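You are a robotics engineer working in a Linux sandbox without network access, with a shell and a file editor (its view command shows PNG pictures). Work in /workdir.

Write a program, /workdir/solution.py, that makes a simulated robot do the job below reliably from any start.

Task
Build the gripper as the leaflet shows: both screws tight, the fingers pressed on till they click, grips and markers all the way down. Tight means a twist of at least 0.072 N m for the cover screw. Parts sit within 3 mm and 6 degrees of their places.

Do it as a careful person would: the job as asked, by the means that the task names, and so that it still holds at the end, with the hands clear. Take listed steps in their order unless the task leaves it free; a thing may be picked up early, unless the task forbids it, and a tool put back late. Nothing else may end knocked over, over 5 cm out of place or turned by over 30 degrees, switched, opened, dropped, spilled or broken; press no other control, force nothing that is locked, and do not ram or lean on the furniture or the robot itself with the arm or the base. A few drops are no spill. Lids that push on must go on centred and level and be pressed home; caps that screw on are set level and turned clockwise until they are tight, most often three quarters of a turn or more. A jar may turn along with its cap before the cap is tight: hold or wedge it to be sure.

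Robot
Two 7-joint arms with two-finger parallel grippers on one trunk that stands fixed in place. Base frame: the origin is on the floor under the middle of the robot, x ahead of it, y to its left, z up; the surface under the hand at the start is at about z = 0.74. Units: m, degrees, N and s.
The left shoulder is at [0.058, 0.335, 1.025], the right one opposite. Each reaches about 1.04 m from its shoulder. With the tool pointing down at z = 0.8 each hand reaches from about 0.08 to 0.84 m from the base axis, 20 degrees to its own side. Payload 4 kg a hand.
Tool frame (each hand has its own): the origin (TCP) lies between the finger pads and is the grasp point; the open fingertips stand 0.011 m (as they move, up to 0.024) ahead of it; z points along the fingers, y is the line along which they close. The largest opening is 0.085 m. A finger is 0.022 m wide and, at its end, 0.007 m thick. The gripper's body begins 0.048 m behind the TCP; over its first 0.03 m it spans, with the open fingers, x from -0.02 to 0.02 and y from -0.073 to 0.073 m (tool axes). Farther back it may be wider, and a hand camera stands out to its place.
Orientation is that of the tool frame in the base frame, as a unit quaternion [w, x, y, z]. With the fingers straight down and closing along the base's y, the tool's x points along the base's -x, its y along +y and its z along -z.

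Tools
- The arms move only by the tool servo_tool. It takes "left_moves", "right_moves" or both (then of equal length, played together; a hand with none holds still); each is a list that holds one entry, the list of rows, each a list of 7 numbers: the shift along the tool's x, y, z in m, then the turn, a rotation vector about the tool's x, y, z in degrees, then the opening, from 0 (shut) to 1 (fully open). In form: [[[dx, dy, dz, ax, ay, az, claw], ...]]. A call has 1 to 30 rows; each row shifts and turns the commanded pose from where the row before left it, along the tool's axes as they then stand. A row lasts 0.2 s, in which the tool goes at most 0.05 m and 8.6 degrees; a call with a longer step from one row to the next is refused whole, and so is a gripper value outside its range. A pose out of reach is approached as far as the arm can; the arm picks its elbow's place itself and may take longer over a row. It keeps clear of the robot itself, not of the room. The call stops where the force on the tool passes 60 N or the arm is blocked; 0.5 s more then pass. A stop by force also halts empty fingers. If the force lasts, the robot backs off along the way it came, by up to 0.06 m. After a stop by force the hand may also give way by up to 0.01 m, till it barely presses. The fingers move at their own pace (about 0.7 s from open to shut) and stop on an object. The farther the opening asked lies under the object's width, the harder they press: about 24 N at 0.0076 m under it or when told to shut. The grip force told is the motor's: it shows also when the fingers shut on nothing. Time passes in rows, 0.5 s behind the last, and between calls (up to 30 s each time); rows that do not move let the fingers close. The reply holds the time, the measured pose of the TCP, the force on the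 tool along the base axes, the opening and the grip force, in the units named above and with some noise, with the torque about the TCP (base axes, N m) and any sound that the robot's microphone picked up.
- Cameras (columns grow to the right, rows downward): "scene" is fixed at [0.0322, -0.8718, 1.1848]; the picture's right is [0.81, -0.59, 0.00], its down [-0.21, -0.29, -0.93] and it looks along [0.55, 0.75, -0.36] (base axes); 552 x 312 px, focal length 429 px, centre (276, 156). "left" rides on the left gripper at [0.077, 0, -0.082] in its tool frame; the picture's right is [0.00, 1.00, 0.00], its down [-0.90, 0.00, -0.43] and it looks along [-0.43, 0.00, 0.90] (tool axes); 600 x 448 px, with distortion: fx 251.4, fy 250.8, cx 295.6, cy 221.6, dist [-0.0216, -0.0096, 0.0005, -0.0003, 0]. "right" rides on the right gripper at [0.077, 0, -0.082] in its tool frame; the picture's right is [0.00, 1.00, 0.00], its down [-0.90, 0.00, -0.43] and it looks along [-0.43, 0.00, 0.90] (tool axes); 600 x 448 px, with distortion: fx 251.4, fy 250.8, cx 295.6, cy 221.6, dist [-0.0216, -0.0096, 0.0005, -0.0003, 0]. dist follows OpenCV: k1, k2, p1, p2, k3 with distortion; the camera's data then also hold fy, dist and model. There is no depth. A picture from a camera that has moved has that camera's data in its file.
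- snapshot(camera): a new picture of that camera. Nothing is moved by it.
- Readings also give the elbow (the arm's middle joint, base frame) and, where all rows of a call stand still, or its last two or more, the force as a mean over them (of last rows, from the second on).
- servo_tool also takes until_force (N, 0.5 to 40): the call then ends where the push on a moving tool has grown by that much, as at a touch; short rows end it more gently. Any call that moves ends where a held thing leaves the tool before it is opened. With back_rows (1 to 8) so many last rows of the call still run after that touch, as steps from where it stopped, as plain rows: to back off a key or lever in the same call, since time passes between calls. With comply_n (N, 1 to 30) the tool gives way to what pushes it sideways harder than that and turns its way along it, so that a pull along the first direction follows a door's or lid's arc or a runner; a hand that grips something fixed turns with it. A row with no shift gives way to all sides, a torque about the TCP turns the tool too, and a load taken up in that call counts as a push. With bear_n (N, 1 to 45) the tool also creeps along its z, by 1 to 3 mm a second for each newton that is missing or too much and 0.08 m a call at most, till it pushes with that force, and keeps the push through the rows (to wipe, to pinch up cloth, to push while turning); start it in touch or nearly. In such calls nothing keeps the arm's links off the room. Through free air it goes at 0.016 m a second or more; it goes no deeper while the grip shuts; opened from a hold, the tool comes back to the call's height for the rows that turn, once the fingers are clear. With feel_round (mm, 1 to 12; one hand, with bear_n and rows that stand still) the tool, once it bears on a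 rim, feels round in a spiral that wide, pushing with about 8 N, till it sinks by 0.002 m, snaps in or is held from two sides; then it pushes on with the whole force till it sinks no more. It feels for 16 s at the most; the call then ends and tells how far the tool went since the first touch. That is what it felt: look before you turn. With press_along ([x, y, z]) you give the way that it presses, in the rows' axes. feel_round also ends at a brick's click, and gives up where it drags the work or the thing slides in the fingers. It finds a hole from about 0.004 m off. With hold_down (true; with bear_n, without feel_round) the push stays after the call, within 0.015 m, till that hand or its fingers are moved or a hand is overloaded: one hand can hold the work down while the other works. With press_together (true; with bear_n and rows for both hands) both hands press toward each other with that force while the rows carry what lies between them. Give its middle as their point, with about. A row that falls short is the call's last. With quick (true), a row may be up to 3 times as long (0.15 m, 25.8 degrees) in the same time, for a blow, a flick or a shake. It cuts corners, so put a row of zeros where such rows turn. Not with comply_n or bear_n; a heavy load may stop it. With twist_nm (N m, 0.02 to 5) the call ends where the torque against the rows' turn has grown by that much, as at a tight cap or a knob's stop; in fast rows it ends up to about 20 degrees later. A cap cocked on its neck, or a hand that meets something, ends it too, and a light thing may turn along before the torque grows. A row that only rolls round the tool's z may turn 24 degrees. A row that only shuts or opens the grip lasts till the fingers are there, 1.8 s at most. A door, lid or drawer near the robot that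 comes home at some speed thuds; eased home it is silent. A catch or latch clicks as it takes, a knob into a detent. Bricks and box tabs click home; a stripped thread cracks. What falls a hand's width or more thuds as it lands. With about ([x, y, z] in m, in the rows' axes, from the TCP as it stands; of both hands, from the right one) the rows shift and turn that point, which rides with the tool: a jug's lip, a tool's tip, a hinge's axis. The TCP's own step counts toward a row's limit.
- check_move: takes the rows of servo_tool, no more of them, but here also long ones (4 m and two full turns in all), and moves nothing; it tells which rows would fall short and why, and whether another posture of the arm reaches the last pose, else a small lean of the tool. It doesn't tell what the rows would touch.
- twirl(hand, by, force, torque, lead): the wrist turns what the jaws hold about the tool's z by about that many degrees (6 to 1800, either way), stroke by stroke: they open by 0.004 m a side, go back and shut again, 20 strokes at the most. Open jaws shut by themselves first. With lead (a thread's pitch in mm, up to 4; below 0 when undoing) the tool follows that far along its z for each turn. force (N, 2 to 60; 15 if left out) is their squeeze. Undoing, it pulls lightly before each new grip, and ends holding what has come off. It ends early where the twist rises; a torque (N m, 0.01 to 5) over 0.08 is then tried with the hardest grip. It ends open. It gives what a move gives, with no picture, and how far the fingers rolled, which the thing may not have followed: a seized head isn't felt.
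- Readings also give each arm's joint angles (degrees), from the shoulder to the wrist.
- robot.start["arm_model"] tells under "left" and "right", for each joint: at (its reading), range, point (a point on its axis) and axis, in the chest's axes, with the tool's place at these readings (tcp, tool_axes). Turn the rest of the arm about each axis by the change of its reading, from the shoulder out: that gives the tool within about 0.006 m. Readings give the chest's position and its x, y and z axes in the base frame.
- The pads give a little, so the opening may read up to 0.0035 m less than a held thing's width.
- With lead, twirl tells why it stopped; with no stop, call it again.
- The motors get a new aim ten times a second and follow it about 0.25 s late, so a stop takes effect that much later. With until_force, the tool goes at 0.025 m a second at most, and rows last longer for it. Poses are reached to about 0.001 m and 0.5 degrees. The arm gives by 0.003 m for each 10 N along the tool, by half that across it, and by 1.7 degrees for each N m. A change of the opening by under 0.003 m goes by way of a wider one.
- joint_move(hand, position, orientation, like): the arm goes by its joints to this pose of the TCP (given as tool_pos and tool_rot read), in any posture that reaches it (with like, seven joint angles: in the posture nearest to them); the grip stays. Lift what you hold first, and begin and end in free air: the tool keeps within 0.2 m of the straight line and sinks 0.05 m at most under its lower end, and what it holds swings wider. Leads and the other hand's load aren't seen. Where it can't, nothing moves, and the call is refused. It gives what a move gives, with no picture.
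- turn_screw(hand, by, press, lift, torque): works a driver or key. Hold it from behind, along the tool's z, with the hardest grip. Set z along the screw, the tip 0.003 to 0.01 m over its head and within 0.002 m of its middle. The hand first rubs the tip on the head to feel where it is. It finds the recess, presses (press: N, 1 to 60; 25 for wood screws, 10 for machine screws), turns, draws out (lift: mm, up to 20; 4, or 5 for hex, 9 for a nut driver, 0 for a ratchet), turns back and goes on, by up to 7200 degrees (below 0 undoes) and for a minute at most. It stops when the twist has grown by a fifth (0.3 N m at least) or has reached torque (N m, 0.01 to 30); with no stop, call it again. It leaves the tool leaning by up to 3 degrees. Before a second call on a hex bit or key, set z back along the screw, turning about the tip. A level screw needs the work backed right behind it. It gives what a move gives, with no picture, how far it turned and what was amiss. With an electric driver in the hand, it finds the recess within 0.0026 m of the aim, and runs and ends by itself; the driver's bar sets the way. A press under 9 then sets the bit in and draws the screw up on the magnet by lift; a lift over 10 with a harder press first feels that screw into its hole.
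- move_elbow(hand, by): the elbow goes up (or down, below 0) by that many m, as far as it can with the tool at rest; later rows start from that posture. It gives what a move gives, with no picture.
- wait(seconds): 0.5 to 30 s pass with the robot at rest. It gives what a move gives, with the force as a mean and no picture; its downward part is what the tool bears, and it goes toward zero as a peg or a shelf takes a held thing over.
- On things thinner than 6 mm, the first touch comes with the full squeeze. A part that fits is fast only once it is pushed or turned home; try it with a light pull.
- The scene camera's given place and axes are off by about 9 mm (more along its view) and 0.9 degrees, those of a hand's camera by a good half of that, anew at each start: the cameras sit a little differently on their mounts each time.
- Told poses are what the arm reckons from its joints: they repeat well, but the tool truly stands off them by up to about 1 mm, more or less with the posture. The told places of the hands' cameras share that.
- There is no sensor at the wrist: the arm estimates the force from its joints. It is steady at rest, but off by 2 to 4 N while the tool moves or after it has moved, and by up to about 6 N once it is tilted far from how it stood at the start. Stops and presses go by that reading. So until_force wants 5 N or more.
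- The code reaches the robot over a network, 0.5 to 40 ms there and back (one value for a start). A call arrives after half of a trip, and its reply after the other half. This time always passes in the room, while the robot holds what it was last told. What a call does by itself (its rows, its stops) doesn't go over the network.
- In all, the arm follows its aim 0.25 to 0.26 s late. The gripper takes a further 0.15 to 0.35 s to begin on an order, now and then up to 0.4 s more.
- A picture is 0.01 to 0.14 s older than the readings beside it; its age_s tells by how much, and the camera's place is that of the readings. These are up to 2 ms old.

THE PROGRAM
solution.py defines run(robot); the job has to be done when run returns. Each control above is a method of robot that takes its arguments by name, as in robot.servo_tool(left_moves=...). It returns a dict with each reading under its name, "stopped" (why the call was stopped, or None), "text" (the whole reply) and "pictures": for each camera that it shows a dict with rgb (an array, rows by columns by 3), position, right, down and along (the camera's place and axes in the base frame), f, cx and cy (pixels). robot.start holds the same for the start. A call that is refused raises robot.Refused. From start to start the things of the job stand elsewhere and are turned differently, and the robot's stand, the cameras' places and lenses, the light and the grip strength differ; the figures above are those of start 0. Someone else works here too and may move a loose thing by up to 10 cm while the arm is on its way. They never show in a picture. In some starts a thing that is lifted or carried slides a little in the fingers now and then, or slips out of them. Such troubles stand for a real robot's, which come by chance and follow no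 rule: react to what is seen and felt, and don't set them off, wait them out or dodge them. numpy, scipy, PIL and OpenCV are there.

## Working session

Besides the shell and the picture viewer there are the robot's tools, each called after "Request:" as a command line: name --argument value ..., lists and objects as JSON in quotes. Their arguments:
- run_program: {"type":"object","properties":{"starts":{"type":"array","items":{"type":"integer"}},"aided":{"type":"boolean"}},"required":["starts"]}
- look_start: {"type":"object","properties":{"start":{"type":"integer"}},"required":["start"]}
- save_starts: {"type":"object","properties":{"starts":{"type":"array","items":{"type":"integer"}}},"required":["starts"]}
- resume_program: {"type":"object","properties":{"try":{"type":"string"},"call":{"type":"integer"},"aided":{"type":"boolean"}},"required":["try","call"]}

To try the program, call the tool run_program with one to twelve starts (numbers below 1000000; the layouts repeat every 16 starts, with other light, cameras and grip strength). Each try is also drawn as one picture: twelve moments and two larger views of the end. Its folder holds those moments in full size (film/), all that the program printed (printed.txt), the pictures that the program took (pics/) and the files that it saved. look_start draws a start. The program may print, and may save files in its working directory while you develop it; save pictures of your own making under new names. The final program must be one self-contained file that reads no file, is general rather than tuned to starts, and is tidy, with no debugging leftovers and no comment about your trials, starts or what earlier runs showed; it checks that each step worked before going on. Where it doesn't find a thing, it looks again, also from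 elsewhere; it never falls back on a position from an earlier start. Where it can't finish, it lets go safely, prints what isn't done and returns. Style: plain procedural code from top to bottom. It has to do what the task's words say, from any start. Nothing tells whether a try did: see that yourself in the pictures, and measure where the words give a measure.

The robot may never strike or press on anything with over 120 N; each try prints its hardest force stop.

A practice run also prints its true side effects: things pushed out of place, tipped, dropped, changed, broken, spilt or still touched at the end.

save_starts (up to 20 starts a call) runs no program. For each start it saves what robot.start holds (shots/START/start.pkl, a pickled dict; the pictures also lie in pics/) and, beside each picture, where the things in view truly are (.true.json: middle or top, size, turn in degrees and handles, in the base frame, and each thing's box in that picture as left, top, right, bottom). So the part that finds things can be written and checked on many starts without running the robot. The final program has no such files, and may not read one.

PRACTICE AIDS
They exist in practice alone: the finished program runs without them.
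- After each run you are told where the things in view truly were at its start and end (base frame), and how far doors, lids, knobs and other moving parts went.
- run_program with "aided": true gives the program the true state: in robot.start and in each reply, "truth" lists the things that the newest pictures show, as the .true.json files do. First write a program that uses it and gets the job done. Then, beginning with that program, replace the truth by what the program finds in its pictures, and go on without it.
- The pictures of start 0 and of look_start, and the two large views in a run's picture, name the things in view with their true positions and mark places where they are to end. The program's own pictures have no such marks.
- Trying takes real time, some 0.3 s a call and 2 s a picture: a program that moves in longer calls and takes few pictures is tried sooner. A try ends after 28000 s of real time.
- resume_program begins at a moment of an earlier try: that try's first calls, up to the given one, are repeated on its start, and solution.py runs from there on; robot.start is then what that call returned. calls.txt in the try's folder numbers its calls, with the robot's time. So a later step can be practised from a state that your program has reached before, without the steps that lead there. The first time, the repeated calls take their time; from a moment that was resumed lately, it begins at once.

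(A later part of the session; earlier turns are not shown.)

```bash
cd /workdir; cat src/e_find.py src/f_plan.py
```

```text
# ---------------------------------------------------------------- finding things on the table

# hue from and to, saturation from and to, brightness (as a share of the ground's) from and to
COLOURS = dict(dark=(0, 360, 0, 0.35, 0, 0.62), pale=(0, 360, 0, 0.26, 0.36, 9), blue=(205, 232, 0.45, 1, 0, 9),
               purple=(240, 310, 0.18, 1, 0, 9), orange=(12, 34, 0.5, 1, 0, 9), brass=(34, 70, 0.42, 1, 0, 9),
               wood=(25, 46, 0.28, 0.6, 0.6, 9), red=(-25, 14, 0.3, 1, 0, 9))
UNSEEN = -1

# how many there are, in how many ways round each looks the same, and its colours; the largest come first
KINDS = dict(leaflet=(1, 1, "blue"), housing=(1, 2, "dark"), cover=(1, 2, "blue"), screwdriver=(1, 1, "dark red"),
             block=(1, 2, "wood"), servo=(1, 2, "purple pale"), finger=(2, 1, "orange"), pinion=(1, 14, "brass dark"),
             grip=(2, 2, "dark"), rack=(2, 1, "pale"), marker=(2, 4, "pale dark"), screw=(2, 12, "pale dark"))


def shape(thing):
    return world["shapes"][thing["kind"]]


def housing():
    return next(thing for thing in world["things"] if thing["kind"] == "housing")


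def middle(thing):
    corners = shape(thing)["corners"]
    return moved(thing["pose"], (corners.min(0) + corners.max(0)) / 2)


def apart(things, *but):
    return [thing for thing in things if not any(thing is one for one in but)]


def screens(picture, spot, *but):
    """What can hide a spot in a picture: the hand, what it holds, and the things near by."""
    found = [own_hand(picture)]
    if picture["load"] and apart([picture["load"]], *but):
        found.append((shape(picture["load"])["hull"], picture["tool"] @ picture["load"]["in_hand"]))
    return found + [(shape(thing)["hull"], thing["pose"]) for thing in apart(world["things"], *but)
                    if norm(middle(thing) - spot) < 0.07 + np.abs(shape(thing)["corners"]).max()]


def dot(radius):
    return cv2.getStructuringElement(cv2.MORPH_ELLIPSE, (2 * radius + 1, 2 * radius + 1))


def covered(picture, hull, T):
    """The pixels in which a hull hides what lies beyond it."""
    rows, columns = picture["rgb"].shape[:2]
    uv = np.stack(np.meshgrid(np.arange(1.5, columns, 4), np.arange(1.5, rows, 4)), -1)
    M = inv(T) @ camera(picture)
    mask = hidden(hull, moved(M, rays(picture, uv) * 0.3), M[:3, 3]).reshape(uv.shape[:2]).astype(np.uint8)
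    return cv2.dilate(cv2.resize(mask, (columns, rows), interpolation=cv2.INTER_NEAREST), dot(5)) > 0


def colour_map(picture):
    """For each pixel: 0 on wide plain ground, UNSEEN behind the hand, else a bit for each of the COLOURS that fits."""
    if "colours" not in picture:
        image, hand = cv2.GaussianBlur(picture["rgb"].astype(np.float32), (0, 0), 1.0), covered(picture, *own_hand(picture))
        du, dv = (cv2.Sobel(image, cv2.CV_32F, k, 1 - k) / 8 for k in (1, 0))
        slope = np.sqrt((du ** 2 + dv ** 2).sum(2)) / (image.mean(2) / 255 + 0.25)
        calm = ((slope < max(5.0, 2.8 * np.median(slope[~hand]))) & ~hand).astype(np.uint8)
        count, patch, stats, _ = cv2.connectedComponentsWithStats(cv2.morphologyEx(calm, cv2.MORPH_OPEN, dot(5)), connectivity=4)
        tint = np.array([np.bincount(patch.ravel(), image[..., k].ravel(), count) for k in range(3)]).T / stats[:, 4:] + 1
        area, light = stats[:, 4] * (np.arange(count) > 0), np.percentile(image[~hand].max(1), 65)
        hue, strength, _ = cv2.cvtColor(tint[None].astype(np.float32), cv2.COLOR_RGB2HSV)[0].T
        wide = (area > 5000) & (strength < np.where(hue < 60, 0.3, 0.46)) & (tint.max(1) > 0.58 * light)
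        ground = wide | (area > 250) & (np.abs(np.log(tint[:, None] / tint[wide])).max(2) < 0.1).any(1)
        hue, strength, bright = cv2.split(cv2.cvtColor(smooth(picture), cv2.COLOR_RGB2HSV))
        bits = np.full(hue.shape, 1 << len(COLOURS), np.int16)
        for k, (h0, h1, s0, s1, b0, b1) in enumerate(COLOURS.values()):
            bits[((hue - h0) % 360 <= h1 - h0) & (strength >= s0) & (strength <= s1) & (bright >= b0 * light) & (bright <= b1 * light)] |= 1 << k
        bits[ground[patch]] = 0
        bits[hand] = UNSEEN
        picture["colours"] = bits
    return picture["colours"]


def silhouette(picture, things):
    blot = np.zeros(picture["rgb"].shape[:2], np.uint8)
    for thing in things:
        view = inv(camera(picture)) @ thing["pose"]
        for solid in shape(thing)["solids"]:
            if np.ptp(solid, axis=0).max() > 0.15:
                solid = np.linspace(solid[:, None], solid, 12).reshape(-1, 3)
            seen = moved(view, solid)
            seen = seen[norm(seen[:, :2]) < 1.7 * seen[:, 2]]
            if len(seen) > 2:
                cv2.fillConvexPoly(blot, cv2.convexHull(np.round(pixels(picture, seen)).astype(np.int32)), 1)
    return blot


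def unexplained(picture):
    """The colour map without the things that are known."""
    return np.where(cv2.dilate(silhouette(picture, world["things"]), dot(3)) > 0, UNSEEN, colour_map(picture))


def standing_free(thing, maps):
    """The share of plain ground in a band round a thing."""
    band = [0]
    for picture, colours in maps:
        blot, size = silhouette(picture, [thing]), int(picture["f"] * 0.01 / norm(camera(picture)[:3, 3] - middle(thing))) + 3
        band += list(colours[(cv2.dilate(blot, dot(size + 4)) > cv2.dilate(blot, dot(size))) & (colours != UNSEEN)] == 0)
    return np.mean(band)


def showing(maps, points, bits):
    """For each point, in how many of the (picture, colour map) pairs it shows one of these colours, and how many show it."""
    yes, seen = np.zeros(len(points)), np.zeros(len(points))
    for picture, colours in maps:
        near = np.flatnonzero(norm(points - camera(picture)[:3, 3]) < 0.5)
        uv = project(picture, points[near])
        inside = in_frame(picture, uv, 1)
        found = colours[tuple(np.round(uv[inside]).astype(int).T[::-1])]
        seen[near[inside]] += found != UNSEEN
        yes[near[inside]] += (found != UNSEEN) & (found & bits > 0)
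    return yes, seen


def table_grid(low, high, z, step=0.002):
    return np.stack(np.meshgrid(np.arange(low[0], high[0], step), np.arange(low[1], high[1], step), [z], indexing="ij"), -1)[:, :, 0]


def best_views(maps, spot, most=4):
    """The pictures that show a spot best."""
    clear = [picture for picture, _ in maps if showing([(picture, colour_map(picture))], spot[None], 0)[1][0]]
    return sorted(clear, key=lambda picture: norm(camera(picture)[:3, 3] - spot))[:most]


def edge_match(pictures, model, T, shifts):
    """How well a shape's edges match the pictures at each of several shifts from a pose."""
    total, count = np.zeros(len(shifts)), 8
    for picture in pictures:
        k = edges_in_view(picture, model, T, [own_hand(picture)])
        points = moved(T, model["points"][k])
        along = project(picture, points + 1e-4 * model["along"][k] @ T[:3, :3].T) - project(picture, points)
        direction = np.round(np.arctan2(along[:, 0], -along[:, 1]) * 8 / np.pi).astype(int) % 8
        maps, uv = edge_maps(picture), np.round(project(picture, points + shifts[:, None])).astype(int)
        total += maps[direction, uv[..., 1].clip(0, maps.shape[1] - 1), uv[..., 0].clip(0, maps.shape[2] - 1)].sum(1)
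        count += len(k)
    return total / count


def guesses(kind, rest, maps, low, high):
    """Poses, with their rating, at which a kind of thing resting in one way fits the pictures' colours and edges."""
    model, (_, turns, colours) = world["shapes"][kind], KINDS[kind]
    bits = [1 << list(COLOURS).index(colour) for colour in colours.split()]
    probes, found = moved(rest, model["probes"]), []
    cells = table_grid(low, high, world["table"] + probes[0, 2]).reshape(-1, 3)
    yes, seen = showing(maps, cells, sum(bits))
    cells = cells[(yes > 0.7 * seen) & (seen >= min(2, (len(maps) + 1) // 2))]
    cells = cells[np.max([showing(maps, cells + step, bits[0])[0] for step in np.r_[np.eye(3), -np.eye(3)] * 0.006], 0) > 0]
    sparse = only(model, slice(None, None, 1 + len(model["points"]) // 220))
    span = 360 / turns if lean(rest) < 1 else 360
    reach = min(0.08, norm((moved(rest, model["corners"]) - probes[0])[:, :2]).max())
    for yaw in np.linspace(0, span, int(np.ceil(np.radians(span) * reach / 0.0035)), endpoint=False):
        spots, misses, spokes = cells, np.zeros(len(cells)), moved(turn("z", yaw), probes - probes[0])
        for spoke in spokes[1:]:
            yes, seen = showing(maps, spots + spoke, sum(bits))
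            misses = misses + 1 - (yes + 0.3) / (seen + 0.5) / 0.95
            spots, misses = spots[misses < 2.6], misses[misses < 2.6]
        tiles = np.unique(np.round(spots / 0.06), axis=0, return_inverse=True)[1].ravel()
        for tile in np.unique(tiles):
            group = spots[tiles == tile]
            T = shift(*group.mean(0)) @ turn("z", yaw) @ shift(*-probes[0]) @ rest
            match = edge_match(best_views(maps, group.mean(0)), sparse, T, group - group.mean(0)) - 0.04 * misses[tiles == tile]
            found.append((match.max(), shift(*group[match.argmax()] - group.mean(0)) @ T))
    return found


def rests_of(kind):
    """The poses in which a thing can rest on the table, upright first."""
    model, rests = world["shapes"][kind], [np.eye(4)]
    corners = model["corners"]
    inner = np.stack(np.meshgrid(*np.linspace(corners.min(0), corners.max(0), 25).T), -1).reshape(-1, 3)
    centre, faces = inner[distance(model["hull"], inner) < 0].mean(0), spatial.ConvexHull(corners).equations
    for face in sorted(faces, key=lambda face: abs(face[1]) - face[:3] @ centre - face[3]):
        rest = pose(Rotation.align_vectors([-UP], [face[:3]])[0].as_matrix(), -face[3] * UP)
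        foot = centre - face[:3] * (face[:3] @ centre + face[3])
        sides = faces[faces[:, :3] @ face[:3] < 0.9999]
        stable = ((sides[:, :3] @ foot + sides[:, 3]) / norm(np.cross(sides[:, :3], face[:3])).clip(min=1e-6)).max() < -0.04 * norm(foot - centre)
        turns = KINDS[kind][1]
        if stable and all(np.degrees(np.arccos(np.clip((rest @ turn("z", 360 * k / turns))[2, :3] @ one[2, :3], -1, 1))) > 16
                          for one in rests for k in range(turns)):
            rests.append(rest)
    return rests


def level(thing, T):
    """The pose that a thing would have if it rested level on the table."""
    rest = thing["rest"]
    at = T @ inv(rest)
    return shift(at[0, 3], at[1, 3], world["table"]) @ turn("z", heading(at)) @ rest


def measure(thing, pictures, start=None, reaches=(3, 2, 1.5, 1.2)):
    """Fits the pose of a thing on the table to pictures; returns the pose and the share of its edges found."""
    T = thing["pose"] if start is None else start
    views = [(picture, screens(picture, T[:3, 3], thing)) for picture in pictures]
    return fit(shape(thing), T, views, level(thing, T), belief([20, 20, 1.2], [1.5, 1.5, 20], inv(thing["rest"])), reaches)


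def find(kind, pictures, low, high, rests=(np.eye(4),)):
    """New things of a kind within a patch of the table, the likeliest first."""
    maps = [(picture, unexplained(picture)) for picture in pictures]
    options = [(match, T, rest) for rest in rests for match, T in guesses(kind, rest, maps, low, high)]
    tried, found = [], []
    for match, T, rest in sorted(options, key=lambda option: -option[0]):
        near = [S for S in tried if norm(T[:3, 3] - S[:3, 3]) < 0.03]
        if len(tried) < 14 and len(near) < 4 and all(norm(T[:3, 3] - S[:3, 3]) > 0.004 or angle(S, T) > 25 for S in near):
            tried.append(T)
            thing = dict(kind=kind, pose=T, rest=rest)
            views = best_views(maps, moved(T, shape(thing)["probes"][0]))
            thing["pose"], support = measure(thing, views)
            free = 1 if kind == "leaflet" else standing_free(thing, [pair for pair in maps if any(pair[0] is one for one in views)])
            thing["rating"] = (match + support) / 2 * min(1, 0.4 + free)
            found.append(thing)
    distinct = []
    for thing in sorted(found, key=lambda thing: -thing["rating"]):
        if all(distance(shape(one)["hull"], moved(inv(one["pose"]) @ thing["pose"], shape(thing)["probes"])).min() > 0.004 for one in distinct):
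            distinct.append(thing)
    return distinct
# ---------------------------------------------------------------- planning grasps and places

# Where the pads may pinch a part, in mm: the point, the hand's turn about the part's z, and the width there.
# The first list is for fitting the part; the second serves only to move it, turn it over or hold it still.
PINCHES = dict(
    housing=([(x, 0, 26, 0, 58) for x in (32, -32)], [(x, 0, 46, 0, 58) for x in (52, -52)]),
    servo=([(0, 0, 23, 0, 22)], [(0, 0, 18, 90, 40)]),
    pinion=([(0, 0, 5, 90, 23.3)], []),
    rack=([(0, 0, 26.5, yaw, 9.1) for yaw in (90, 270)],
          [(0, 0, 26.5, yaw, 9.1) for yaw in (0, 180)] + [(25, -14.05, 5, yaw, 9.7) for yaw in (0, 180)]),
    cover=([(0, 0, 4.9, 0, 58)], [(x, 0, 4.9, 0, 58) for x in (25, -25)]),
    screw=([(0, 0, 20, 0, 8.9)], []),
    finger=([(1, 0, 20, yaw, 17) for yaw in (0, 180)], [(2.23, 0, 44, yaw, 8.1) for yaw in (90, 270)]),
    grip=([(0, 0, 12, 0, 20), (0, 0, 12, 90, 16)], []),
    marker=([(x, 0, 12, yaw, 18) for x in (0, -3, 3) for yaw in (0, 180)], [(0, 0, 10, yaw, 18) for yaw in (90, 270)]))


def alike(kind):
    """The turns after which a part is the same again; the bar on a marker leaves none."""
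    turns = 1 if kind == "marker" else KINDS[kind][1]
    return [turn("z", 360 * k / turns) for k in range(turns)]


def cheapest(options):
    return min(options, key=lambda option: option[0], default=(np.inf, None))


def clearance(T, opening, *but):
    """The least distance between a hand at a pose and the known things."""
    return min([0.03] + [gap(hand_shape(opening), inv(thing["pose"]) @ T, shape(thing)) - 3 * MM * (thing["kind"] == "leaflet")
                         for thing in apart(world["things"], *but) if norm(middle(thing) - T[:3, 3]) < 0.45])


def crowding(room, wanted=0.008):
    return np.inf if room < 0.4 * MM else 3 * max(0.0, 1 - room / wanted) ** 2


def cruise():
    """A height of the TCP at which the hand and its load pass over all the parts."""
    tops = [moved(thing["pose"], shape(thing)["corners"])[:, 2].max() for thing in world["things"] if thing["kind"] in PINCHES]
    return max([world["table"] + 0.055] + tops) + 0.07


def in_reach(hand, T):
    return norm((T @ shift(z=-0.31))[:3, 3] - shoulder(hand)) < 0.73


def effort(hand, T):
    return route(hand, T, cruise())[0] if in_reach(hand, T) else np.inf


def holds(thing, pinches, tilts, rests):
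    """The (cost, tool pose in the part's axes, width) of each grasp that stays off the table in all these rests."""
    found = []
    for x, y, z, yaw, wide in pinches:
        hand = hand_shape((wide + 2) * MM)
        margin = np.where(hand["corners"][:, 2] > -0.02, 1.7, 8) * MM
        for tilt in tilts:
            for depth, aside in sorted(itertools.product((6, 4.5, 3, 2), (0, 4, -4, 8, -8)), key=lambda o: abs(o[1]) / 3 - o[0]):
                G = tool_down(np.array([x, y, z]) * MM, yaw, tilt) @ shift(aside * MM, 0, depth * MM - fingertip(wide * MM))
                fits = [S @ G for S in alike(thing["kind"]) if all(
                    lean(rest @ S @ G, DOWN) < 62 and (moved(rest @ S @ G, hand["corners"])[:, 2] > margin).all() for rest in rests)]
                if fits and gap(hand, G, shape(thing)) > 0.4 * MM:
                    found += [(abs(tilt) / 25 + abs(aside) / 10 + (6 - depth) / 5, H, wide * MM) for H in fits]
                    break
    return found


def plan_grasp(thing, grasps, onward):
    """The cost and the (hand, grasp, width, opening) of the best way to take a thing; onward rates what comes after."""
    options = []
    for cost, G, wide in grasps:
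        T = thing["pose"] @ G
        hands = [hand for hand in HANDS if in_reach(hand, T)]
        if hands:
            more, opening = cheapest((crowding(min(clearance(T, wide + extra, thing), clearance(T @ shift(z=-0.04), wide + extra, thing),
                                                   2 * gap(hand_shape(wide + extra), G, shape(thing)) + 2 * MM)) + (0.022 - extra) * 60,
                                      min(wide + extra, FULL_WIDTH)) for extra in (0.022, 0.012, 0.006))
            options += [(cost + more, cost + more + angle(world["aim"][hand], T) / 340, hand, G, wide, opening) for hand in hands]
    best, rated = (np.inf, None), 0
    for cost, least, hand, G, wide, opening in sorted(options, key=lambda option: option[1]):
        if least >= best[0] or rated >= 10:
            break
        cost += effort(hand, thing["pose"] @ G @ shift(z=-0.065)) + 0.2 * effort(hand, thing["pose"] @ G)
        cost += onward(hand, G, wide) if cost < best[0] else 0
        best, rated = cheapest([best, (cost, (hand, G, wide, opening))]), rated + (best[0] < np.inf)
    return best


def plan_seat(hand, kind, G, wide, seat, depth):
    """The cost of the best way round to fit a part that is held so, that turn, and how far over its seat the hand must stop."""
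    work, options = housing(), []
    for S in alike(kind):
        eye = (seat @ S @ shift(z=depth + 0.008) @ G @ world["mount"][hand])[:3, 3]
        blind = hidden(shape(work)["hull"], moved(seat, [[0, 0, depth + MM]]), eye)[0]
        room, short = cheapest((crowding(clearance(work["pose"] @ seat @ S @ shift(z=short) @ G, wide + 0.008), 0.004) + short * 400, short)
                               for short in ((0, 3 * MM, 6.5 * MM) if kind == "screw" else (0,)))
        T = work["pose"] @ seat @ S @ shift(z=depth) @ G
        options.append((room + 4 * blind + angle(world["aim"][hand], T) / 340, T, S, short))
    best, rated = (np.inf, None, None), 0
    for cost, T, S, short in sorted(options, key=lambda option: option[0]):
        if cost < best[0] and rated < 4:
            best, rated = cheapest([best, (cost + effort(hand, T), S, short)]), rated + (best[0] < np.inf)
    return best


def map_ground(pictures):
    """Notes how far each spot of the table is from a mat's edge or from something unknown."""
    grid = table_grid(*BENCH, world["table"], CELL)
    cells, tint, count = grid.reshape(-1, 3), np.zeros((grid[..., 0].size, 3)), np.zeros(grid[..., 0].size)
    for picture in pictures:
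        plain = np.flatnonzero(np.subtract(*showing([(picture, colour_map(picture))], cells, -1)) < 0)
        colour = np.log(smooth(picture)[tuple(np.round(project(picture, cells[plain])).astype(int).T[::-1])] + 1)
        tint[plain] += colour - colour.mean(1, keepdims=True)
        count[plain] += 1
    unknown = (count == 0).reshape(grid.shape[:2])
    nearest = ndimage.distance_transform_edt(unknown, return_distances=False, return_indices=True)
    tint = ndimage.median_filter((tint / np.maximum(count, 1)[:, None]).reshape(grid.shape)[tuple(nearest)], (5, 5, 1))
    edge = norm(ndimage.maximum_filter(tint, (3, 3, 1)) - ndimage.minimum_filter(tint, (3, 3, 1))) > 0.09
    strange = ndimage.binary_opening(unknown, np.ones((3, 3))) & (room_map() > 0.03)
    world["flat"] = ndimage.distance_transform_edt(~(edge | strange), CELL)


def cell_of(points):
    return np.round((points[..., :2] - BENCH[0]) / CELL).astype(int)


def room_map(*but):
    """How far each spot of the table is from the known things."""
    free = np.ones(table_grid(*BENCH, 0, CELL).shape[:2], np.uint8)
    for thing in apart(world["things"], *but):
        cv2.fillConvexPoly(free, cv2.convexHull(cell_of(moved(thing["pose"], shape(thing)["corners"]))[:, ::-1].astype(np.int32)), 0)
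    return ndimage.distance_transform_edt(free, CELL)


def site_costs(spots, footprint, *but):
    """How ill each spot suits a thing with this footprint: it should be flat, roomy and handy for both arms."""
    rows, columns = np.moveaxis(cell_of(spots[:, None] + footprint), -1, 0)
    flat, room = (field[rows.clip(0, field.shape[0] - 1), columns.clip(0, field.shape[1] - 1)].min(1)
                  for field in (world["flat"], room_map(*but)))
    stretch = np.max([norm((spots - shoulder(hand))[:, :2]) for hand in HANDS], 0)
    return (8 * (1 - flat / 0.016).clip(min=0) + 10 * (1 - room / 0.065).clip(min=0) ** 2 + 20 * (room < 0.015)
            + 250 * (stretch - 0.48).clip(min=0) ** 2 + 300 * (0.39 - spots[:, 0]).clip(min=0) ** 2)


def best_site(footprint, *but):
    spots = table_grid((0.33, -0.35), (0.66, 0.35), world["table"], 0.01).reshape(-1, 3)
    costs = site_costs(spots, footprint, *but)
    return costs.min(), spots[costs.argmin()]
```

```bash
cd /workdir; cat src/g_look.py src/z_run.py; cat dev/fake.py dev/pl4.py
```

```text
# ---------------------------------------------------------------- keeping track of things

def known(kind):
    return [thing for thing in world["things"] + world["built"] + list(world["held"].values()) if thing and thing["kind"] == kind]


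def loose(kind):
    return [thing for thing in world["things"] if thing["kind"] == kind]


def forget(thing):
    world["things"] = apart(world["things"], thing)
    world["last_seen"][thing["kind"]] = thing["pose"]


def present(thing, pictures, T):
    """The share of a thing's inside, at a pose, in which the pictures show something other than plain ground."""
    yes, seen = showing([(picture, colour_map(picture)) for picture in pictures], moved(T, shape(thing)["probes"]), -1)
    return (yes.sum() + 1) / (seen.sum() + 1)


def candidates(kind, pictures, low, high, fallen):
    """What find gives, rated lower where a close look has found nothing before."""
    found = find(kind, pictures, low, high, rests_of(kind) if fallen else [np.eye(4)])
    for thing in found:
        thing["rating"] -= 0.15 * sum(was == kind and norm(spot - middle(thing)) < 0.008 for was, spot in world["doubts"])
    return sorted(found, key=lambda thing: -thing["rating"])


def take_stock(pictures, low, high, fallen=()):
    """Forgets the things that the pictures show to be gone, and finds the missing ones in a patch of the table."""
    for thing in world["things"]:
        if thing["kind"] != "leaflet" and present(thing, pictures, thing["pose"]) < 0.45:
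            forget(thing)
    for kind, (count, _, _) in KINDS.items():
        missing = count - len(known(kind))
        if missing > 0:
            found = candidates(kind, pictures, low, high, kind in fallen)
            say("found", kind, [(round(thing["rating"], 2), np.round(middle(thing), 3), round(lean(thing["rest"]))) for thing in found[:3]])
            world["things"] += [thing for thing in found if thing["rating"] > 0.33][:missing]


def sweep(aside=0.0):
    """Pictures of the whole table."""
    pictures, row = [], [(0.42, 0.94, 0), (0.57, 0.94, 0), (0.70, 0.96, 12)]
    for hand, lanes in (("right", (-0.38, -0.12)), ("left", (0.36, 0.12))):
        park(other(hand))
        for y, stops in zip(lanes, (row, row[::-1])):
            for x, z, tilt in stops:
                goals = [(abs(yaw) / 30, tool_down((x - aside, y + aside, z), yaw, tilt)) for yaw in (0, -15, 15, -30, 30)]
                travel(hand, handiest(hand, goals, z), z, FULL_WIDTH)
                pictures.append(look(hand))
    return pictures


def survey():
    pictures = sweep()
    for hand in HANDS:
        say("cal", calibrate(hand, [picture for picture in pictures if picture["hand"] == hand]))
    take_stock(pictures, *BENCH)
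    map_ground(pictures)


def look_round(spot):
    """Close pictures of the table round a spot."""
    hand = min(HANDS, key=lambda hand: norm(spot - shoulder(hand)) + bool(world["held"][hand]))
    park(other(hand))
    pictures = []
    for dx, dy in ((0.03, 0.06), (0.03, -0.06), (-0.05, -0.05), (-0.05, 0.05)):
        goals = []
        for yaw, tilt, up in itertools.product((0, -30, 30, -60, 60, 180), (0, 20, 40), (0.095, 0.13, 0.17)):
            T = shift(spot[0] + dx, spot[1] + dy, world["table"]) @ tool_down((0, 0, 0), bearing(hand, spot) + yaw, tilt) @ shift(z=-up)
            if in_reach(hand, T) and T[2, 3] > world["table"] + 0.085 and clearance(T, FULL_WIDTH) > 0.02:
                goals.append((abs(yaw) / 60 + tilt / 30 + up * 15, T))
        try:
            travel(hand, handiest(hand, goals, cruise()), cruise(), None if world["held"][hand] else FULL_WIDTH)
            pictures.append(look(hand))
        except Trouble:
            continue
    return pictures


def search(kind):
    """Looks for a part where it was last, then wherever something like it shows on the whole table."""
    spots = [world["last_seen"].pop(kind)[:3, 3]] if kind in world["last_seen"] else []
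    for aside in (0.04, -0.03, None):
        for spot in spots:
            take_stock(look_round(spot), spot[:2] - 0.15, spot[:2] + 0.15, [kind])
            if loose(kind):
                return
        if aside:
            spots = [middle(thing) for thing in candidates(kind, sweep(aside), *BENCH, True)[:3]]
    raise Trouble("no " + kind + " is to be seen")


def slid_over(picture, thing, span):
    """The poses, the best first, at which a thing fits a picture when it is slid and turned a little on the table."""
    found, centre = [], middle(thing)
    hiding = screens(picture, centre, thing)
    for yaw in (0, -7, 7, -14, 14):
        if abs(yaw) < 180 / KINDS[thing["kind"]][1]:
            T = shift(*centre) @ turn("z", yaw) @ shift(*-centre) @ thing["pose"]
            match, step = slide(picture, shape(thing), T, hiding, span)
            found.append((-match, shift(*on_level(picture, project(picture, centre) + step, centre[2])[0] - centre) @ T))
    return [T for _, T in sorted(found, key=lambda option: option[0])]


def bar_contrast(picture, T):
    """How much darker a marker's top is along the place of its bar than beside it."""
    lines = moved(T, np.array([ring([(x, y) for y in (-3, -1, 1, 3)], 18.1) for x in (-2.03, -4.07, 0.5)]))
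    return sample(smooth(picture), project(picture, lines)).mean((1, 2)) @ [-2, 1, 1]


def confirm(thing, picture):
    """Measures a thing in a close picture, or forgets it if it isn't there."""
    fits = [measure(thing, [picture], T) for T in [thing["pose"]] + slid_over(picture, thing, 14)[:2]]
    T, support = max(fits, key=lambda result: result[1])
    if thing["kind"] == "marker" and lean(T) < 30:
        T, support = measure(thing, [picture], max((T @ turn("z", a) for a in (0, 90, 180, 270)), key=lambda S: bar_contrast(picture, S)))
    say("confirm", thing, T, support)
    if support < 0.38 or present(thing, [picture], T) < 0.6:
        forget(thing)
        world["doubts"].append((thing["kind"], middle(thing)))
        raise Trouble("the " + thing["kind"] + " is not where it was")
    thing["pose"] = T


def check_hold(hand, picture):
    """Measures how the part lies in the fingers. It can only have slid along the pads or turned between them."""
    thing = world["held"][hand]
    thing["pose"] = expected = picture["tool"] @ thing["in_hand"]
    pads = picture["tool"] @ shift(z=0.015)
    views = [(picture, screens(picture, pads[:3, 3], thing))]
    T, support = fit(shape(thing), expected, views, expected, belief([0.8, 0.2, 0.3], [0.5, 1.2, 1], inv(expected) @ pads))
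    say("hold", thing, T, support, picture["tool"])
    thing["in_hand"] = inv(picture["tool"]) @ T


def assembled(parts):
    return merged([(world["shapes"]["shell"], np.eye(4))] + [(shape(part), part["seat"]) for part in parts])


def rebuild():
    """Makes one shape of the housing and what is fitted to it."""
    world["shapes"]["housing"] = assembled(world["built"])


def check_work(pictures):
    """Measures where the housing stands."""
    work = housing()
    if len(pictures) == 1:
        confirm(work, pictures[0])
    views = [(picture, screens(picture, middle(work), work)) for picture in pictures]
    T, support = fit(shape(work), work["pose"], views, level(work, work["pose"]), belief([20, 20, 1], [0.15, 0.15, 20]))
    say("work", work, T, support)
    work["pose"] = T


def upright(T):
    return shift(*T[:3, 3]) @ turn("z", heading(T))


def fit_fitted(parts, pictures, steps, sureness):
    """How parts that move as one have moved on the housing from their seats, and the share of their edges found."""
    work, origin = housing(), parts[-1]["seat"]
    model = merged([(shape(part), inv(origin) @ part["seat"]) for part in parts])
    others = assembled(apart(world["built"], *parts))["hull"], work["pose"]
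    views = [(picture, screens(picture, middle(work), work) + [others]) for picture in pictures]
    expected = work["pose"] @ upright(origin)
    fits = [fit(model, work["pose"] @ shift(*step) @ origin, views, expected, sureness) for step in steps]
    T, support = max(fits, key=lambda result: result[1] - 10 * norm(result[0][:3, 3] - expected[:3, 3]))
    return inv(work["pose"]) @ T @ inv(origin), support


def check_parent(parent, pictures):
    """Measures a fitted part again, along with all that slides with it."""
    parts = [part for part in world["built"] if part["root"] == parent["root"]]
    steps = [(x * MM, 0, 0) for x in (0, -2.5, 2.5)]
    change, support = fit_fitted(parts, pictures, steps, belief([2, 0.5, 0.15], [0.5, 0.5, 1.5]))
    say("parent", dict(parent, pose=parent["seat"]), change @ parent["seat"], support)
    if support > 0.3:
        for part in parts:
            part["seat"] = change @ part["seat"]
        rebuild()
# ---------------------------------------------------------------- the job

def build():
    survey()
    servo = insist(add, "servo", None, shift(z=8.05 * MM))
    pinion = insist(add, "pinion", servo, shift(z=34.1 * MM))
    lag = np.radians((heading(pinion["seat"]) + 180 / 14) % (360 / 14) - 180 / 14) * 10.5 * MM
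    racks = [insist(add, "rack", None, turn("z", yaw) @ shift(-36 * MM + lag, 0, 42.3 * MM)) for yaw in (0, 180)]
    cover = insist(add, "cover", None, shift(z=52.7 * MM))
    holes = [np.array([x * MM, 0, 0]) for x in (60, -60)]
    screws = [insist(add, "screw", None, shift(*(hole + min(moved(cover["seat"], holes), key=lambda p: norm(p - hole)))[:2] / 2, 48.7 * MM))
              for hole in holes]
    for screw in screws:
        insist(tighten, screw)
    fingers = [insist(add, "finger", rack, shift(z=19.4 * MM)) for rack in racks]
    for finger in fingers:
        insist(add, "grip", finger, shift(2.23 * MM, 0, 36 * MM))
    for finger, yaw in zip(fingers, (0, 180)):
        insist(add, "marker", finger, shift(-21.1 * MM, 0, 13.6 * MM) @ turn("z", yaw))


def run(robot):
    setup(robot)
    try:
        build()
    except Trouble as trouble:
        print("Not finished:", trouble)
        recover()
    for hand in HANDS:
        park(hand)
from dbg import *
import traceback
class Kin:
    class Refused(Exception): pass
    def __init__(s,st): s.start=st; s.r=dict(st); s.r['text']=''; s.r['stopped']=None; s.t=0; s.wide=0; s.T={}
    def put(s,h,T):
        q=Rotation.from_matrix(T[:3,:3]).as_quat(); s.r[h+'_tool_rot']=[q[3],*q[:3]]; s.r[h+'_tool_pos']=T[:3,3]
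    def servo_tool(s,**kw):
        h='left' if 'left_moves' in kw else 'right'; rows=kw[h+'_moves'][0]; T=tool(h); path=[]; assert 1<=len(rows)<=30
        for r in rows:
            assert norm(np.array(r[:3]))<=.05 and (norm(np.array(r[3:6]))<=8.6 or (norm(np.array(r[:5]))<1e-6 and abs(r[5])<=24)),r
            T=T@twist(np.array(r[:6])*np.repeat([1,np.pi/180],3)); path.append(T)
        q,aw=follow(h,joints(h),path)
        if aw==np.inf: print('   fake: awkward inf',h,q.round())
        s.r[h+'_joint angles']=q; s.put(h,T); s.t+=.2*len(rows)+.5
        s.r[h+'_gripper_width']=max(rows[-1][6]*FULL_WIDTH,s.wide if rows[-1][6]==0 and not world['held'][h] else world['held'][h]['wide'] if world['held'][h] else 0)
        s.r['text']='heard: snap' if 'until_force' in kw else ''; s.r['t']=s.t
        return dict(s.r)
    def move_elbow(s,hand,by):
        q=joints(hand); T0=tool(hand)
        for _ in range(200):
            T,axes,points=forward(hand,q); J=np.r_[np.cross(axes,T[:3,3]-points).T,axes.T]; n=np.linalg.svd(J)[2][-1]
            z=lambda q:forward(hand,q)[2][3,2]
            n=n*np.sign(z(q+n)-z(q-n)); q2=follow(hand,q+2*n,[T0])[0]
            if z(q2)<=z(q)+1e-5 or (np.abs(q2)>world['arm'][hand]['range'][:,1]-2).any(): break
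            q=q2
        s.r[hand+'_joint angles']=q; s.t+=1.5; return dict(s.r,text='')
    def twirl(s,**kw): return dict(s.r,text='')
def say(tag,*a):
    if tag=='TROUBLE': a=(a[0],' '.join(f.name for f in traceback.extract_tb(sys.exc_info()[2]))[7:]); assert sum(o[:2]=='T:' for o in OUT)<2
    if tag in('plan','TROUBLE','brace','recover') and not(tag=='plan' and a[1]<3 and not a[2][2]): OUT.append(tag[0]+':'+(' '.join([a[0][:4],'%.1f'%a[1],a[2][0][0]+('%d'%a[2][2] if a[2][2] else '') if a[2] else '-']) if tag=='plan' else str(a)))
    if tag=='set_down': OUT.append('SET %s %s'%(a[0]['kind'],np.round(a[1][:2,3],2)))
sol.say=say
_shut=sol.shut_on
def shut_on(hand,kind,wide,opening): world['robot'].wide=wide; _shut(hand,kind,wide,opening)
sol.shut_on=shut_on
_grasp=sol.grasp
def grasp(thing,hand,G,wide,opening):
    world['robot'].wide=wide
    if lean(thing['pose']@G,DOWN)>8: OUT.append('tilt%d'%lean(thing['pose']@G,DOWN))
    _grasp(thing,hand,G,wide,opening)
sol.grasp=grasp; sol.look=lambda h:None
for n in 'confirm check_hold check_work check_parent survey'.split(): setattr(sol,n,lambda *a:None)
sol.measure=lambda th,*a:(th['pose'],1); sol.fit_fitted=lambda *a:(np.eye(4),1)
if __name__=='__main__':
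  for s in map(int,sys.argv[1:]):
    OUT=[]; d=pickle.load(open(glob.glob(f'/workdir/runs/0[01][90]_start{s}/survey.pkl')[0],'rb')); k=Kin(d['start']); setup(k); del d
    world['things']=pickle.load(open(f'found{s}.pkl','rb')); world['flat']=pickle.load(open(f'site{s}.pkl','rb'))[0]; t0=time.time()
    try: build()
    except Exception as e: OUT.append('FAILED '+repr(e)+' '.join(f.name for f in traceback.extract_tb(e.__traceback__)))
    print(s,'%.0fs sim %.0f'%(time.time()-t0,k.t),'|'.join(OUT),flush=True)
import fake
from fake import *
s=int(sys.argv[1]); fake.OUT=[]
d=pickle.load(open(glob.glob(f'/workdir/runs/0[01][90]_start{s}/survey.pkl')[0],'rb')); k=Kin(d['start']); setup(k); del d
world['things']=pickle.load(open(f'found{s}.pkl','rb')); world['flat']=pickle.load(open(f'site{s}.pkl','rb'))[0]
_travel=sol.travel
def travel(hand,goal,z,opening=None):
    try: _travel(hand,goal,z,opening)
    except Trouble:
        print('FAIL',hand,joints(hand).round(),show6(world['aim'][hand]@DOWN),show6(goal@DOWN),z)
        A,B=raised(world['aim'][hand],z),raised(goal,z)
        for e in (0,360,-360):
            p=between(world['aim'][hand],A)+swing(A,B,e)+between(B,goal); q,a=follow(hand,joints(hand),p); print(e,len(p),q.round(),a,brushing(hand,p,tool(other(hand))))
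        sys.exit()
sol.travel=travel
_t=sol.tighten
def tighten(screw):
    for h in HANDS: park(h)
    work=housing()
    for c,G,w in holds(work, PINCHES["housing"][1], (-60, -50, -40, 40, 50, 60), [np.eye(4)]):
        if G[0,3]*screw['seat'][0,3]<0 and G[0,2]*screw['seat'][0,3]>0:
            T=work['pose']@G; h='left' if T[1,3]>work['pose'][1,3] else 'right'; p=route(h,T,cruise())[1]
            print(h,round(lean(G,DOWN)),'cam up' if G[2,0]>0 else 'cam down','%.1f'%c,'clear %.3f'%clearance(T,.08,work),'effort %.1f'%effort(h,T),follow(h,joints(h),p)[0].round() if p else '',plan_strokes(screw,h,G,w),[round(min(gap(hand_shape(0.016), inv(G) @ head_grasp(screw,y) @ turn("z", a), hand_shape(.07), 0.06) for a in (0,42,84)),3) for y in (0,180)])
    _t(screw)
sol.tighten=tighten
try: build()
except Trouble as e: print(e)
```

```bash
cd /workdir; cat src/h_work.py
```

```text
# ---------------------------------------------------------------- taking and putting

def shut_on(hand, kind, wide, opening):
    play(hand, [], 0.0, still=2)
    say("width", width(hand), wide, world["reading"][hand + "_grasp_force"])
    if not -3.5 * MM < width(hand) - wide < 2 * MM:
        play(hand, [], opening, still=2)
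        raise Trouble("the fingers did not close on the " + kind)


def grasp(thing, hand, G, wide, opening):
    """Looks at a thing from close by and shuts the fingers on it."""
    planned = thing["pose"]
    travel(hand, planned @ G @ shift(z=-0.065), cruise(), opening)
    above = look(hand)
    confirm(thing, above)
    if angle(planned, thing["pose"]) > 25 or clearance(thing["pose"] @ G, opening, thing) < 0:
        raise Trouble("the " + thing["kind"] + " needs another grasp")
    move(hand, thing["pose"] @ G @ shift(z=-0.06))
    if move(hand, thing["pose"] @ G @ shift(z=-0.003), step=0.005, until_force=9, still=1):
        raise Trouble("something is in the fingers' way")
    T, support = measure(thing, [above, look(hand)])
    say("between", thing, T, support)
    thing["pose"] = T
    settle(hand, T @ G, 0.4 * MM)
    shut_on(hand, thing["kind"], wide, opening)


def pick(thing, rest, hand, G, wide, opening):
    """Takes a thing up; rest is the way up in which it can be put down again."""
    park(other(hand))
    grasp(thing, hand, G, wide, opening)
    pads = shift(z=0.015)
    off = untwist(inv(tool(hand) @ pads) @ thing["pose"] @ G @ pads)
    thing.update(in_hand=pads @ twist(off * [1, 0, 1, 0, 1, 0]) @ inv(G @ pads), wide=width(hand), rest=rest)
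    forget(thing)
    world["held"][hand] = thing
    move(hand, shift(z=0.02) @ world["aim"][hand], step=0.007)


def let_go(hand):
    world["held"][hand] = None
    play(hand, [], width(hand) + 0.008, still=2)
    move(hand, shift(z=0.021) @ world["aim"][hand], step=0.007)


def footprint(thing):
    """Points that cover a thing on its site: the housing lies crosswise there, other things any way round."""
    if thing["kind"] == "housing":
        return table_grid((-0.029, -0.071), (0.03, 0.072), 0, 0.0142).reshape(-1, 3)
    radius = norm(np.ptp(moved(thing["rest"], shape(thing)["corners"]), axis=0)[:2]) / 2
    return np.concatenate([ring(disc(share * radius / MM), 0) for share in (0.3, 0.7, 1)])


def set_down(hand):
    """Puts what a hand holds on a free spot of the table."""
    thing = world["held"][hand]
    spot, centre = best_site(footprint(thing))[1], middle(dict(thing, pose=thing["rest"])) * [1, 1, 0]
    ends = [shift(*spot) @ turn("z", yaw) @ shift(*-centre) @ thing["rest"] @ inv(thing["in_hand"])
            for yaw in ((90, 270) if thing["kind"] == "housing" else range(0, 360, 30))]
    above = handiest(hand, [(crowding(clearance(T, thing["wide"] + 0.008), 0.02), shift(z=0.015) @ T)
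                            for T in ends if in_reach(hand, T)], cruise())
    end = shift(z=-0.015) @ above @ thing["in_hand"]
    travel(hand, above, cruise())
    check_hold(hand, look(hand))
    move(hand, shift(z=0.006) @ end @ inv(thing["in_hand"]), step=0.005)
    move(hand, shift(z=-0.005) @ end @ inv(thing["in_hand"]), step=0.001, until_force=5, still=1)
    thing["pose"] = level(thing, tool(hand) @ thing["in_hand"])
    say("set_down", thing, tool(hand) @ thing["in_hand"], 0)
    let_go(hand)
    world["things"].append(thing)


def plan_move(thing):
    """The cost, the next rest and the grasp for moving a thing: to stand upright if that can be, else nearer to that."""
    pinches = sum(PINCHES[thing["kind"]], [])
    for rest in sorted(rests_of(thing["kind"]), key=lean):
        if lean(rest) < max(1, lean(thing["rest"]) - 45):
            cost, plan = plan_grasp(thing, holds(thing, pinches, range(-165, 181, 15), [thing["rest"], rest]), lambda *_: 0)
            if plan:
                return cost, rest, plan
    return np.inf, None, None


def shift_aside(thing):
    _, rest, plan = plan_move(thing)
    if plan is None:
        raise Trouble("the fingers cannot get at the " + thing["kind"])
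    pick(thing, rest, *plan)
    set_down(plan[0])


def recover():
    """After a trouble: puts down what the hands hold and draws them back."""
    for hand in HANDS:
        try:
            if world["held"][hand]:
                move(hand, raised(world["aim"][hand], cruise()), step=0.01)
                set_down(hand)
            elif tool(hand)[2, 3] < cruise():
                let_go(hand)
        except Trouble as trouble:
            say("recover", str(trouble))


def insist(step, *args, tries=8):
    """Tries a step until it works."""
    for _ in range(tries - 1):
        try:
            return step(*args)
        except Trouble as trouble:
            say("TROUBLE", str(trouble))
            recover()
    return step(*args)


def place_housing():
    """Makes sure that the housing stands crosswise on a flat spot that both hands reach."""
    if not loose("housing"):
        search("housing")
    work = housing()
    points = footprint(work)
    here = site_costs(work["pose"][None, :3, 3], moved(turn("z", heading(work["pose"]) - 90), points), work)[0]
    if here + 8 * work["pose"][0, 0] ** 2 + lean(work["pose"]) / 5 > best_site(points, work)[0] + 2.5:
        shift_aside(work)


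# ---------------------------------------------------------------- fitting the parts

# how far each part travels from its first touch to its seat, in mm, and the push that takes it home, in N
FITS = dict(servo=(45, 10), pinion=(10, 10), rack=(10.5, 9), cover=(23.5, 10), screw=(11.7, 7), finger=(14.5, 25),
            grip=(18.5, 16), marker=(9, 14))


def seat_of(kind, parent, place):
    """Where a part belongs, in the housing's axes; place is given in the axes of its parent, if it has one."""
    entry = shift(z=FITS[kind][0] * MM)
    return upright(parent["seat"] @ place @ entry) @ inv(entry) if parent else place


def fetch(kind, seat):
    """Takes up a part so that it can be fitted, by way of another spot if need be. Returns the hand."""
    depth, tilts = FITS[kind][0] * MM, range(-60, 61, 15) if kind == "screw" else [0]
    for attempt in range(4):
        if not loose(kind):
            search(kind)
        for hand in HANDS:
            raise_elbow(hand)
        options = [(*plan_grasp(thing, holds(thing, PINCHES[kind][0], tilts, [thing["rest"], np.eye(4)]),
                                lambda hand, G, wide: plan_seat(hand, kind, G, wide, seat, depth)[0]), thing) for thing in loose(kind)]
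        cost, plan, thing = cheapest(options)
        say("plan", kind, cost, plan and (plan[0], plan[2:], round(lean(plan[1], DOWN))))
        detour, nearest = cheapest((plan_move(one)[0] + 2.5 + 3 * attempt, one) for one in loose(kind)) if cost > 4 else (np.inf, None)
        if cost < detour:
            pick(thing, np.eye(4), *plan)
            return plan[0]
        shift_aside(nearest)
    raise Trouble("the " + kind + " cannot be taken the right way")


def tool_over(hand, seat, height):
    """The tool's pose that puts the part in its fingers at a height over a seat."""
    return housing()["pose"] @ seat @ shift(z=height) @ inv(world["held"][hand]["in_hand"])


def height_over(hand, seat):
    return (inv(housing()["pose"] @ seat) @ tool(hand) @ world["held"][hand]["in_hand"])[2, 3]


def take_aim(hand, parent, place):
    """Looks at the part and its seat from the side and from just over it. Returns the seat."""
    kind, pictures = world["held"][hand]["kind"], []
    depth = FITS[kind][0] * MM
    for height, aside in ((0.04, 0.065 if kind == "cover" else 0.04), (0.008, 0)):
        goal = tool_over(hand, seat_of(kind, parent, place), depth + height)
        if pictures:
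            move(hand, raised(goal, tool(hand)[2, 3]))
            move(hand, goal, still=1)
        else:
            travel(hand, raised(goal @ shift(y=aside), cruise()), cruise())
        pictures.append(look(hand))
        check_hold(hand, pictures[-1])
        check_work(pictures)
        if parent:
            check_parent(parent, pictures)
    return seat_of(kind, parent, place)


def lower_home(hand, seat, short, feeling):
    """Lowers the part into its seat, all but a short way. Tells whether it got there."""
    kind = world["held"][hand]["kind"]
    depth, push = FITS[kind][0] * MM, FITS[kind][1]
    settle(hand, tool_over(hand, seat, depth + 0.0015))
    say("entry", hand, seat)
    move(hand, tool_over(hand, seat, short - 0.002), step=0.0012, until_force=7, still=1)
    say("down", hand, seat)
    if feeling and height_over(hand, seat) > short + 0.003:
        along = tool(hand)[:3, :3].T @ -UP
        play(hand, [], still=2, bear_n=min(push, 10), feel_round=3, press_along=along.tolist())
        say("felt", hand, seat)
    if push > 10 or height_over(hand, seat) > short + 0.0016:
        move(hand, shift(z=-height_over(hand, seat) + short - push * 0.0006) @ world["aim"][hand], step=0.001, until_force=push, still=1)
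        say("pressed", hand, seat)
    return height_over(hand, seat) < short + 0.002


def inspect(hand, part):
    """Looks at a fitted part from two sides. Returns the pose that it has on the housing, and how well that fits."""
    start, pictures = world["aim"][hand], []
    for goal in (start @ shift(z=-0.02), raised(start @ shift(y=-0.035), cruise())):
        move(hand, goal, still=1)
        pictures.append(look(hand))
    check_work(pictures)
    change, support = fit_fitted([part], pictures, [(0, 0, z * MM) for z in (0, 3, 6)], belief([1.5, 1.5, 3], [1.5, 1.5, 3]))
    say("inspect", dict(part, pose=part["seat"]), change @ part["seat"], support)
    return change @ part["seat"], support


def press_on(hand, part, force):
    """Presses on the top of a fitted part with the shut fingers."""
    corners = shape(part)["corners"]
    top = housing()["pose"] @ part["seat"] @ shift(*corners[corners[:, 2] > corners[:, 2].max() - 0.1 * MM].mean(0))
    goals = [top @ tool_down((0, 0, fingertip(0) + 0.01), yaw) for yaw in range(0, 360, 45)]
    travel(hand, handiest(hand, [(crowding(clearance(T @ shift(z=0.008), 0)), T) for T in goals], cruise()), cruise(), 0.0)
    move(hand, world["aim"][hand] @ shift(z=0.012 + force * 0.0006), step=0.0012, until_force=force, still=1)
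    move(hand, raised(world["aim"][hand], top[2, 3] + 0.045), step=0.01)


def seated(part, T, support):
    off = inv(part["seat"]) @ T
    return support > 0.3 and off[2, 3] < 1.4 * MM and norm(off[:2, 3]) < 2.5 * MM and lean(off) < (6 if part["kind"] == "screw" else 3.5)


def add(kind, parent, place):
    """Fetches a part, fits it and checks that it sits. Returns it."""
    place_housing()
    hand = fetch(kind, seat_of(kind, parent, place))
    part, depth, snaps = world["held"][hand], FITS[kind][0] * MM, world["snaps"]
    _, S, short = plan_seat(hand, kind, inv(part["in_hand"]), part["wide"], seat_of(kind, parent, place), depth)
    if S is None:
        raise Trouble("the " + kind + " cannot be fitted as it is held")
    for attempt in range(3):
        seat = take_aim(hand, parent, place @ S)
        if lower_home(hand, seat, short, attempt > 0):
            break
        move(hand, tool_over(hand, seat, depth + 0.01), step=0.004)
    else:
        raise Trouble("the " + kind + " does not go in")
    let_go(hand)
    part.update(seat=seat, root=parent["root"] if parent else len(world["built"]))
    world["built"].append(part)
    rebuild()
    T, support = inspect(hand, part)
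    if support > 0.3 and (not seated(part, T, support) or kind == "finger" and world["snaps"] == snaps):
        press_on(hand, dict(part, seat=T), FITS[kind][1] + 8)
        T, support = inspect(hand, part)
    if not (world["snaps"] > snaps if kind == "finger" else seated(part, T, support)):
        world["built"].pop()
        rebuild()
        part.update(pose=housing()["pose"] @ T, rest=shift(z=T[2, 3]))
        world["things"].append(part)
        raise Trouble("the " + kind + " does not sit right")
    if seated(part, T, support):
        part["seat"] = shift(*T[:2, 3], seat[2, 3]) @ turn("z", heading(T))
        rebuild()
    return part


# ---------------------------------------------------------------- the screws

STROKE = 84
COVER_TOP = 60.4 * MM


def head_grasp(screw, yaw):
    """The tool's pose at the start of a stroke on a screw's head."""
    return housing()["pose"] @ tool_down((*screw["seat"][:2, 3], COVER_TOP + fingertip(0.009)), yaw) @ turn("z", -STROKE / 2)


def plan_strokes(screw, holder, G, wide):
    """The cost and the yaw of turning a screw with one hand while the other holds the housing."""
    hand, options = other(holder), []
    for yaw in (0, 180):
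        T = head_grasp(screw, yaw)
        room = min(gap(hand_shape(0.016), inv(housing()["pose"] @ G) @ T @ turn("z", a), hand_shape(wide + 0.012), 0.06)
                   for a in (0, STROKE / 2, STROKE))
        cost, path = route(hand, T, cruise()) if room > 0.02 else (np.inf, None)
        if path:
            options.append((cost + crowding(room - 0.015, 0.04) + follow(hand, joints(hand), path + between(T, T @ turn("z", STROKE)))[1], yaw))
    return cheapest(options)


def stroke(hand, start, count):
    """Turns what is under the fingers clockwise: shut, turn, open, turn back."""
    there = between(start, start @ turn("z", STROKE), degrees=21.1)
    path = [start] + there + there[-1:] + there[-2::-1] + [start]
    if play(hand, path * count, ([0.0] * (len(there) + 1) + [0.015] * (len(there) + 1)) * count):
        raise Trouble("the hand was stopped at the screw")


def tighten(screw):
    place_housing()
    for hand in HANDS:
        park(hand)
    work = housing()
    plan = plan_grasp(work, holds(work, PINCHES["housing"][1], (-55, -45, -35, 35, 45, 55), [np.eye(4)]),
                      lambda *hold: plan_strokes(screw, *hold)[0])[1]
    if plan is None:
        raise Trouble("the housing cannot be held for screwing")
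    holder, G, wide, opening = plan
    hand, yaw = other(holder), plan_strokes(screw, holder, G, wide)[1]
    say("brace", holder, yaw, round(lean(G, DOWN)), "up" if G[2, 0] > 0 else "down")
    outward = work["pose"][:3, 0] * np.sign(screw["seat"][0, 3])
    travel(hand, shift(*0.04 * outward + 0.07 * UP) @ head_grasp(screw, yaw), cruise(), 0.015)
    check_work([look(hand)])
    travel(holder, work["pose"] @ G @ shift(z=-0.06), cruise(), opening)
    if move(holder, work["pose"] @ G, step=0.005, until_force=9, still=1):
        raise Trouble("something is in the fingers' way")
    shut_on(holder, "housing", wide, opening)
    pictures = []
    for over in (0.02 * outward + 0.05 * UP, 0.015 * UP):
        move(hand, shift(*over) @ head_grasp(screw, yaw), still=1)
        pictures.append(look(hand))
        check_work(pictures)
    change, support = fit_fitted([screw], pictures, [(0, 0, z * MM) for z in (0, -2, -4)], belief([0.4, 0.4, 3], 1))
    say("head", dict(screw, pose=screw["seat"]), change @ screw["seat"], support)
    screw["seat"] = upright(change @ screw["seat"])
    start = head_grasp(screw, yaw)
    settle(hand, start @ shift(z=-0.003))
    move(hand, start @ shift(z=0.005), step=0.0005, until_force=5, still=1)
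    touch = (inv(start) @ tool(hand))[2, 3]
    say("touch", touch)
    start = start @ shift(z=np.clip(touch, -MM, MM) - 1.2 * MM)
    settle(hand, start)
    for batch in range(12):
        if batch in (1, 8, 9, 11):
            move(hand, start @ turn("z", 15), still=1)
            reply = act("twirl", hand=hand, by=50, force=15, lead=0.7, torque=0.1)
            world["aim"][hand] = tool(hand)
            move(hand, start, 0.015, still=1)
        raise_elbow(hand, 45)
        settle(hand, start, 0.4 * MM)
        stroke(hand, start, 3)
        picture = look(hand)
        change, support = fit_fitted([screw], [picture], [(0, 0, -0.3 * MM)], belief([0.1, 0.1, 3], 0.3))
        screw["seat"] = upright(change @ screw["seat"])
        say("strokes", batch, screw["seat"][:3, 3] / MM, support, joints(hand), untwist(inv(start) @ tool(hand))[:3] / MM)
    rebuild()
    let_go(hand)
    park(hand)
    let_go(holder)
```

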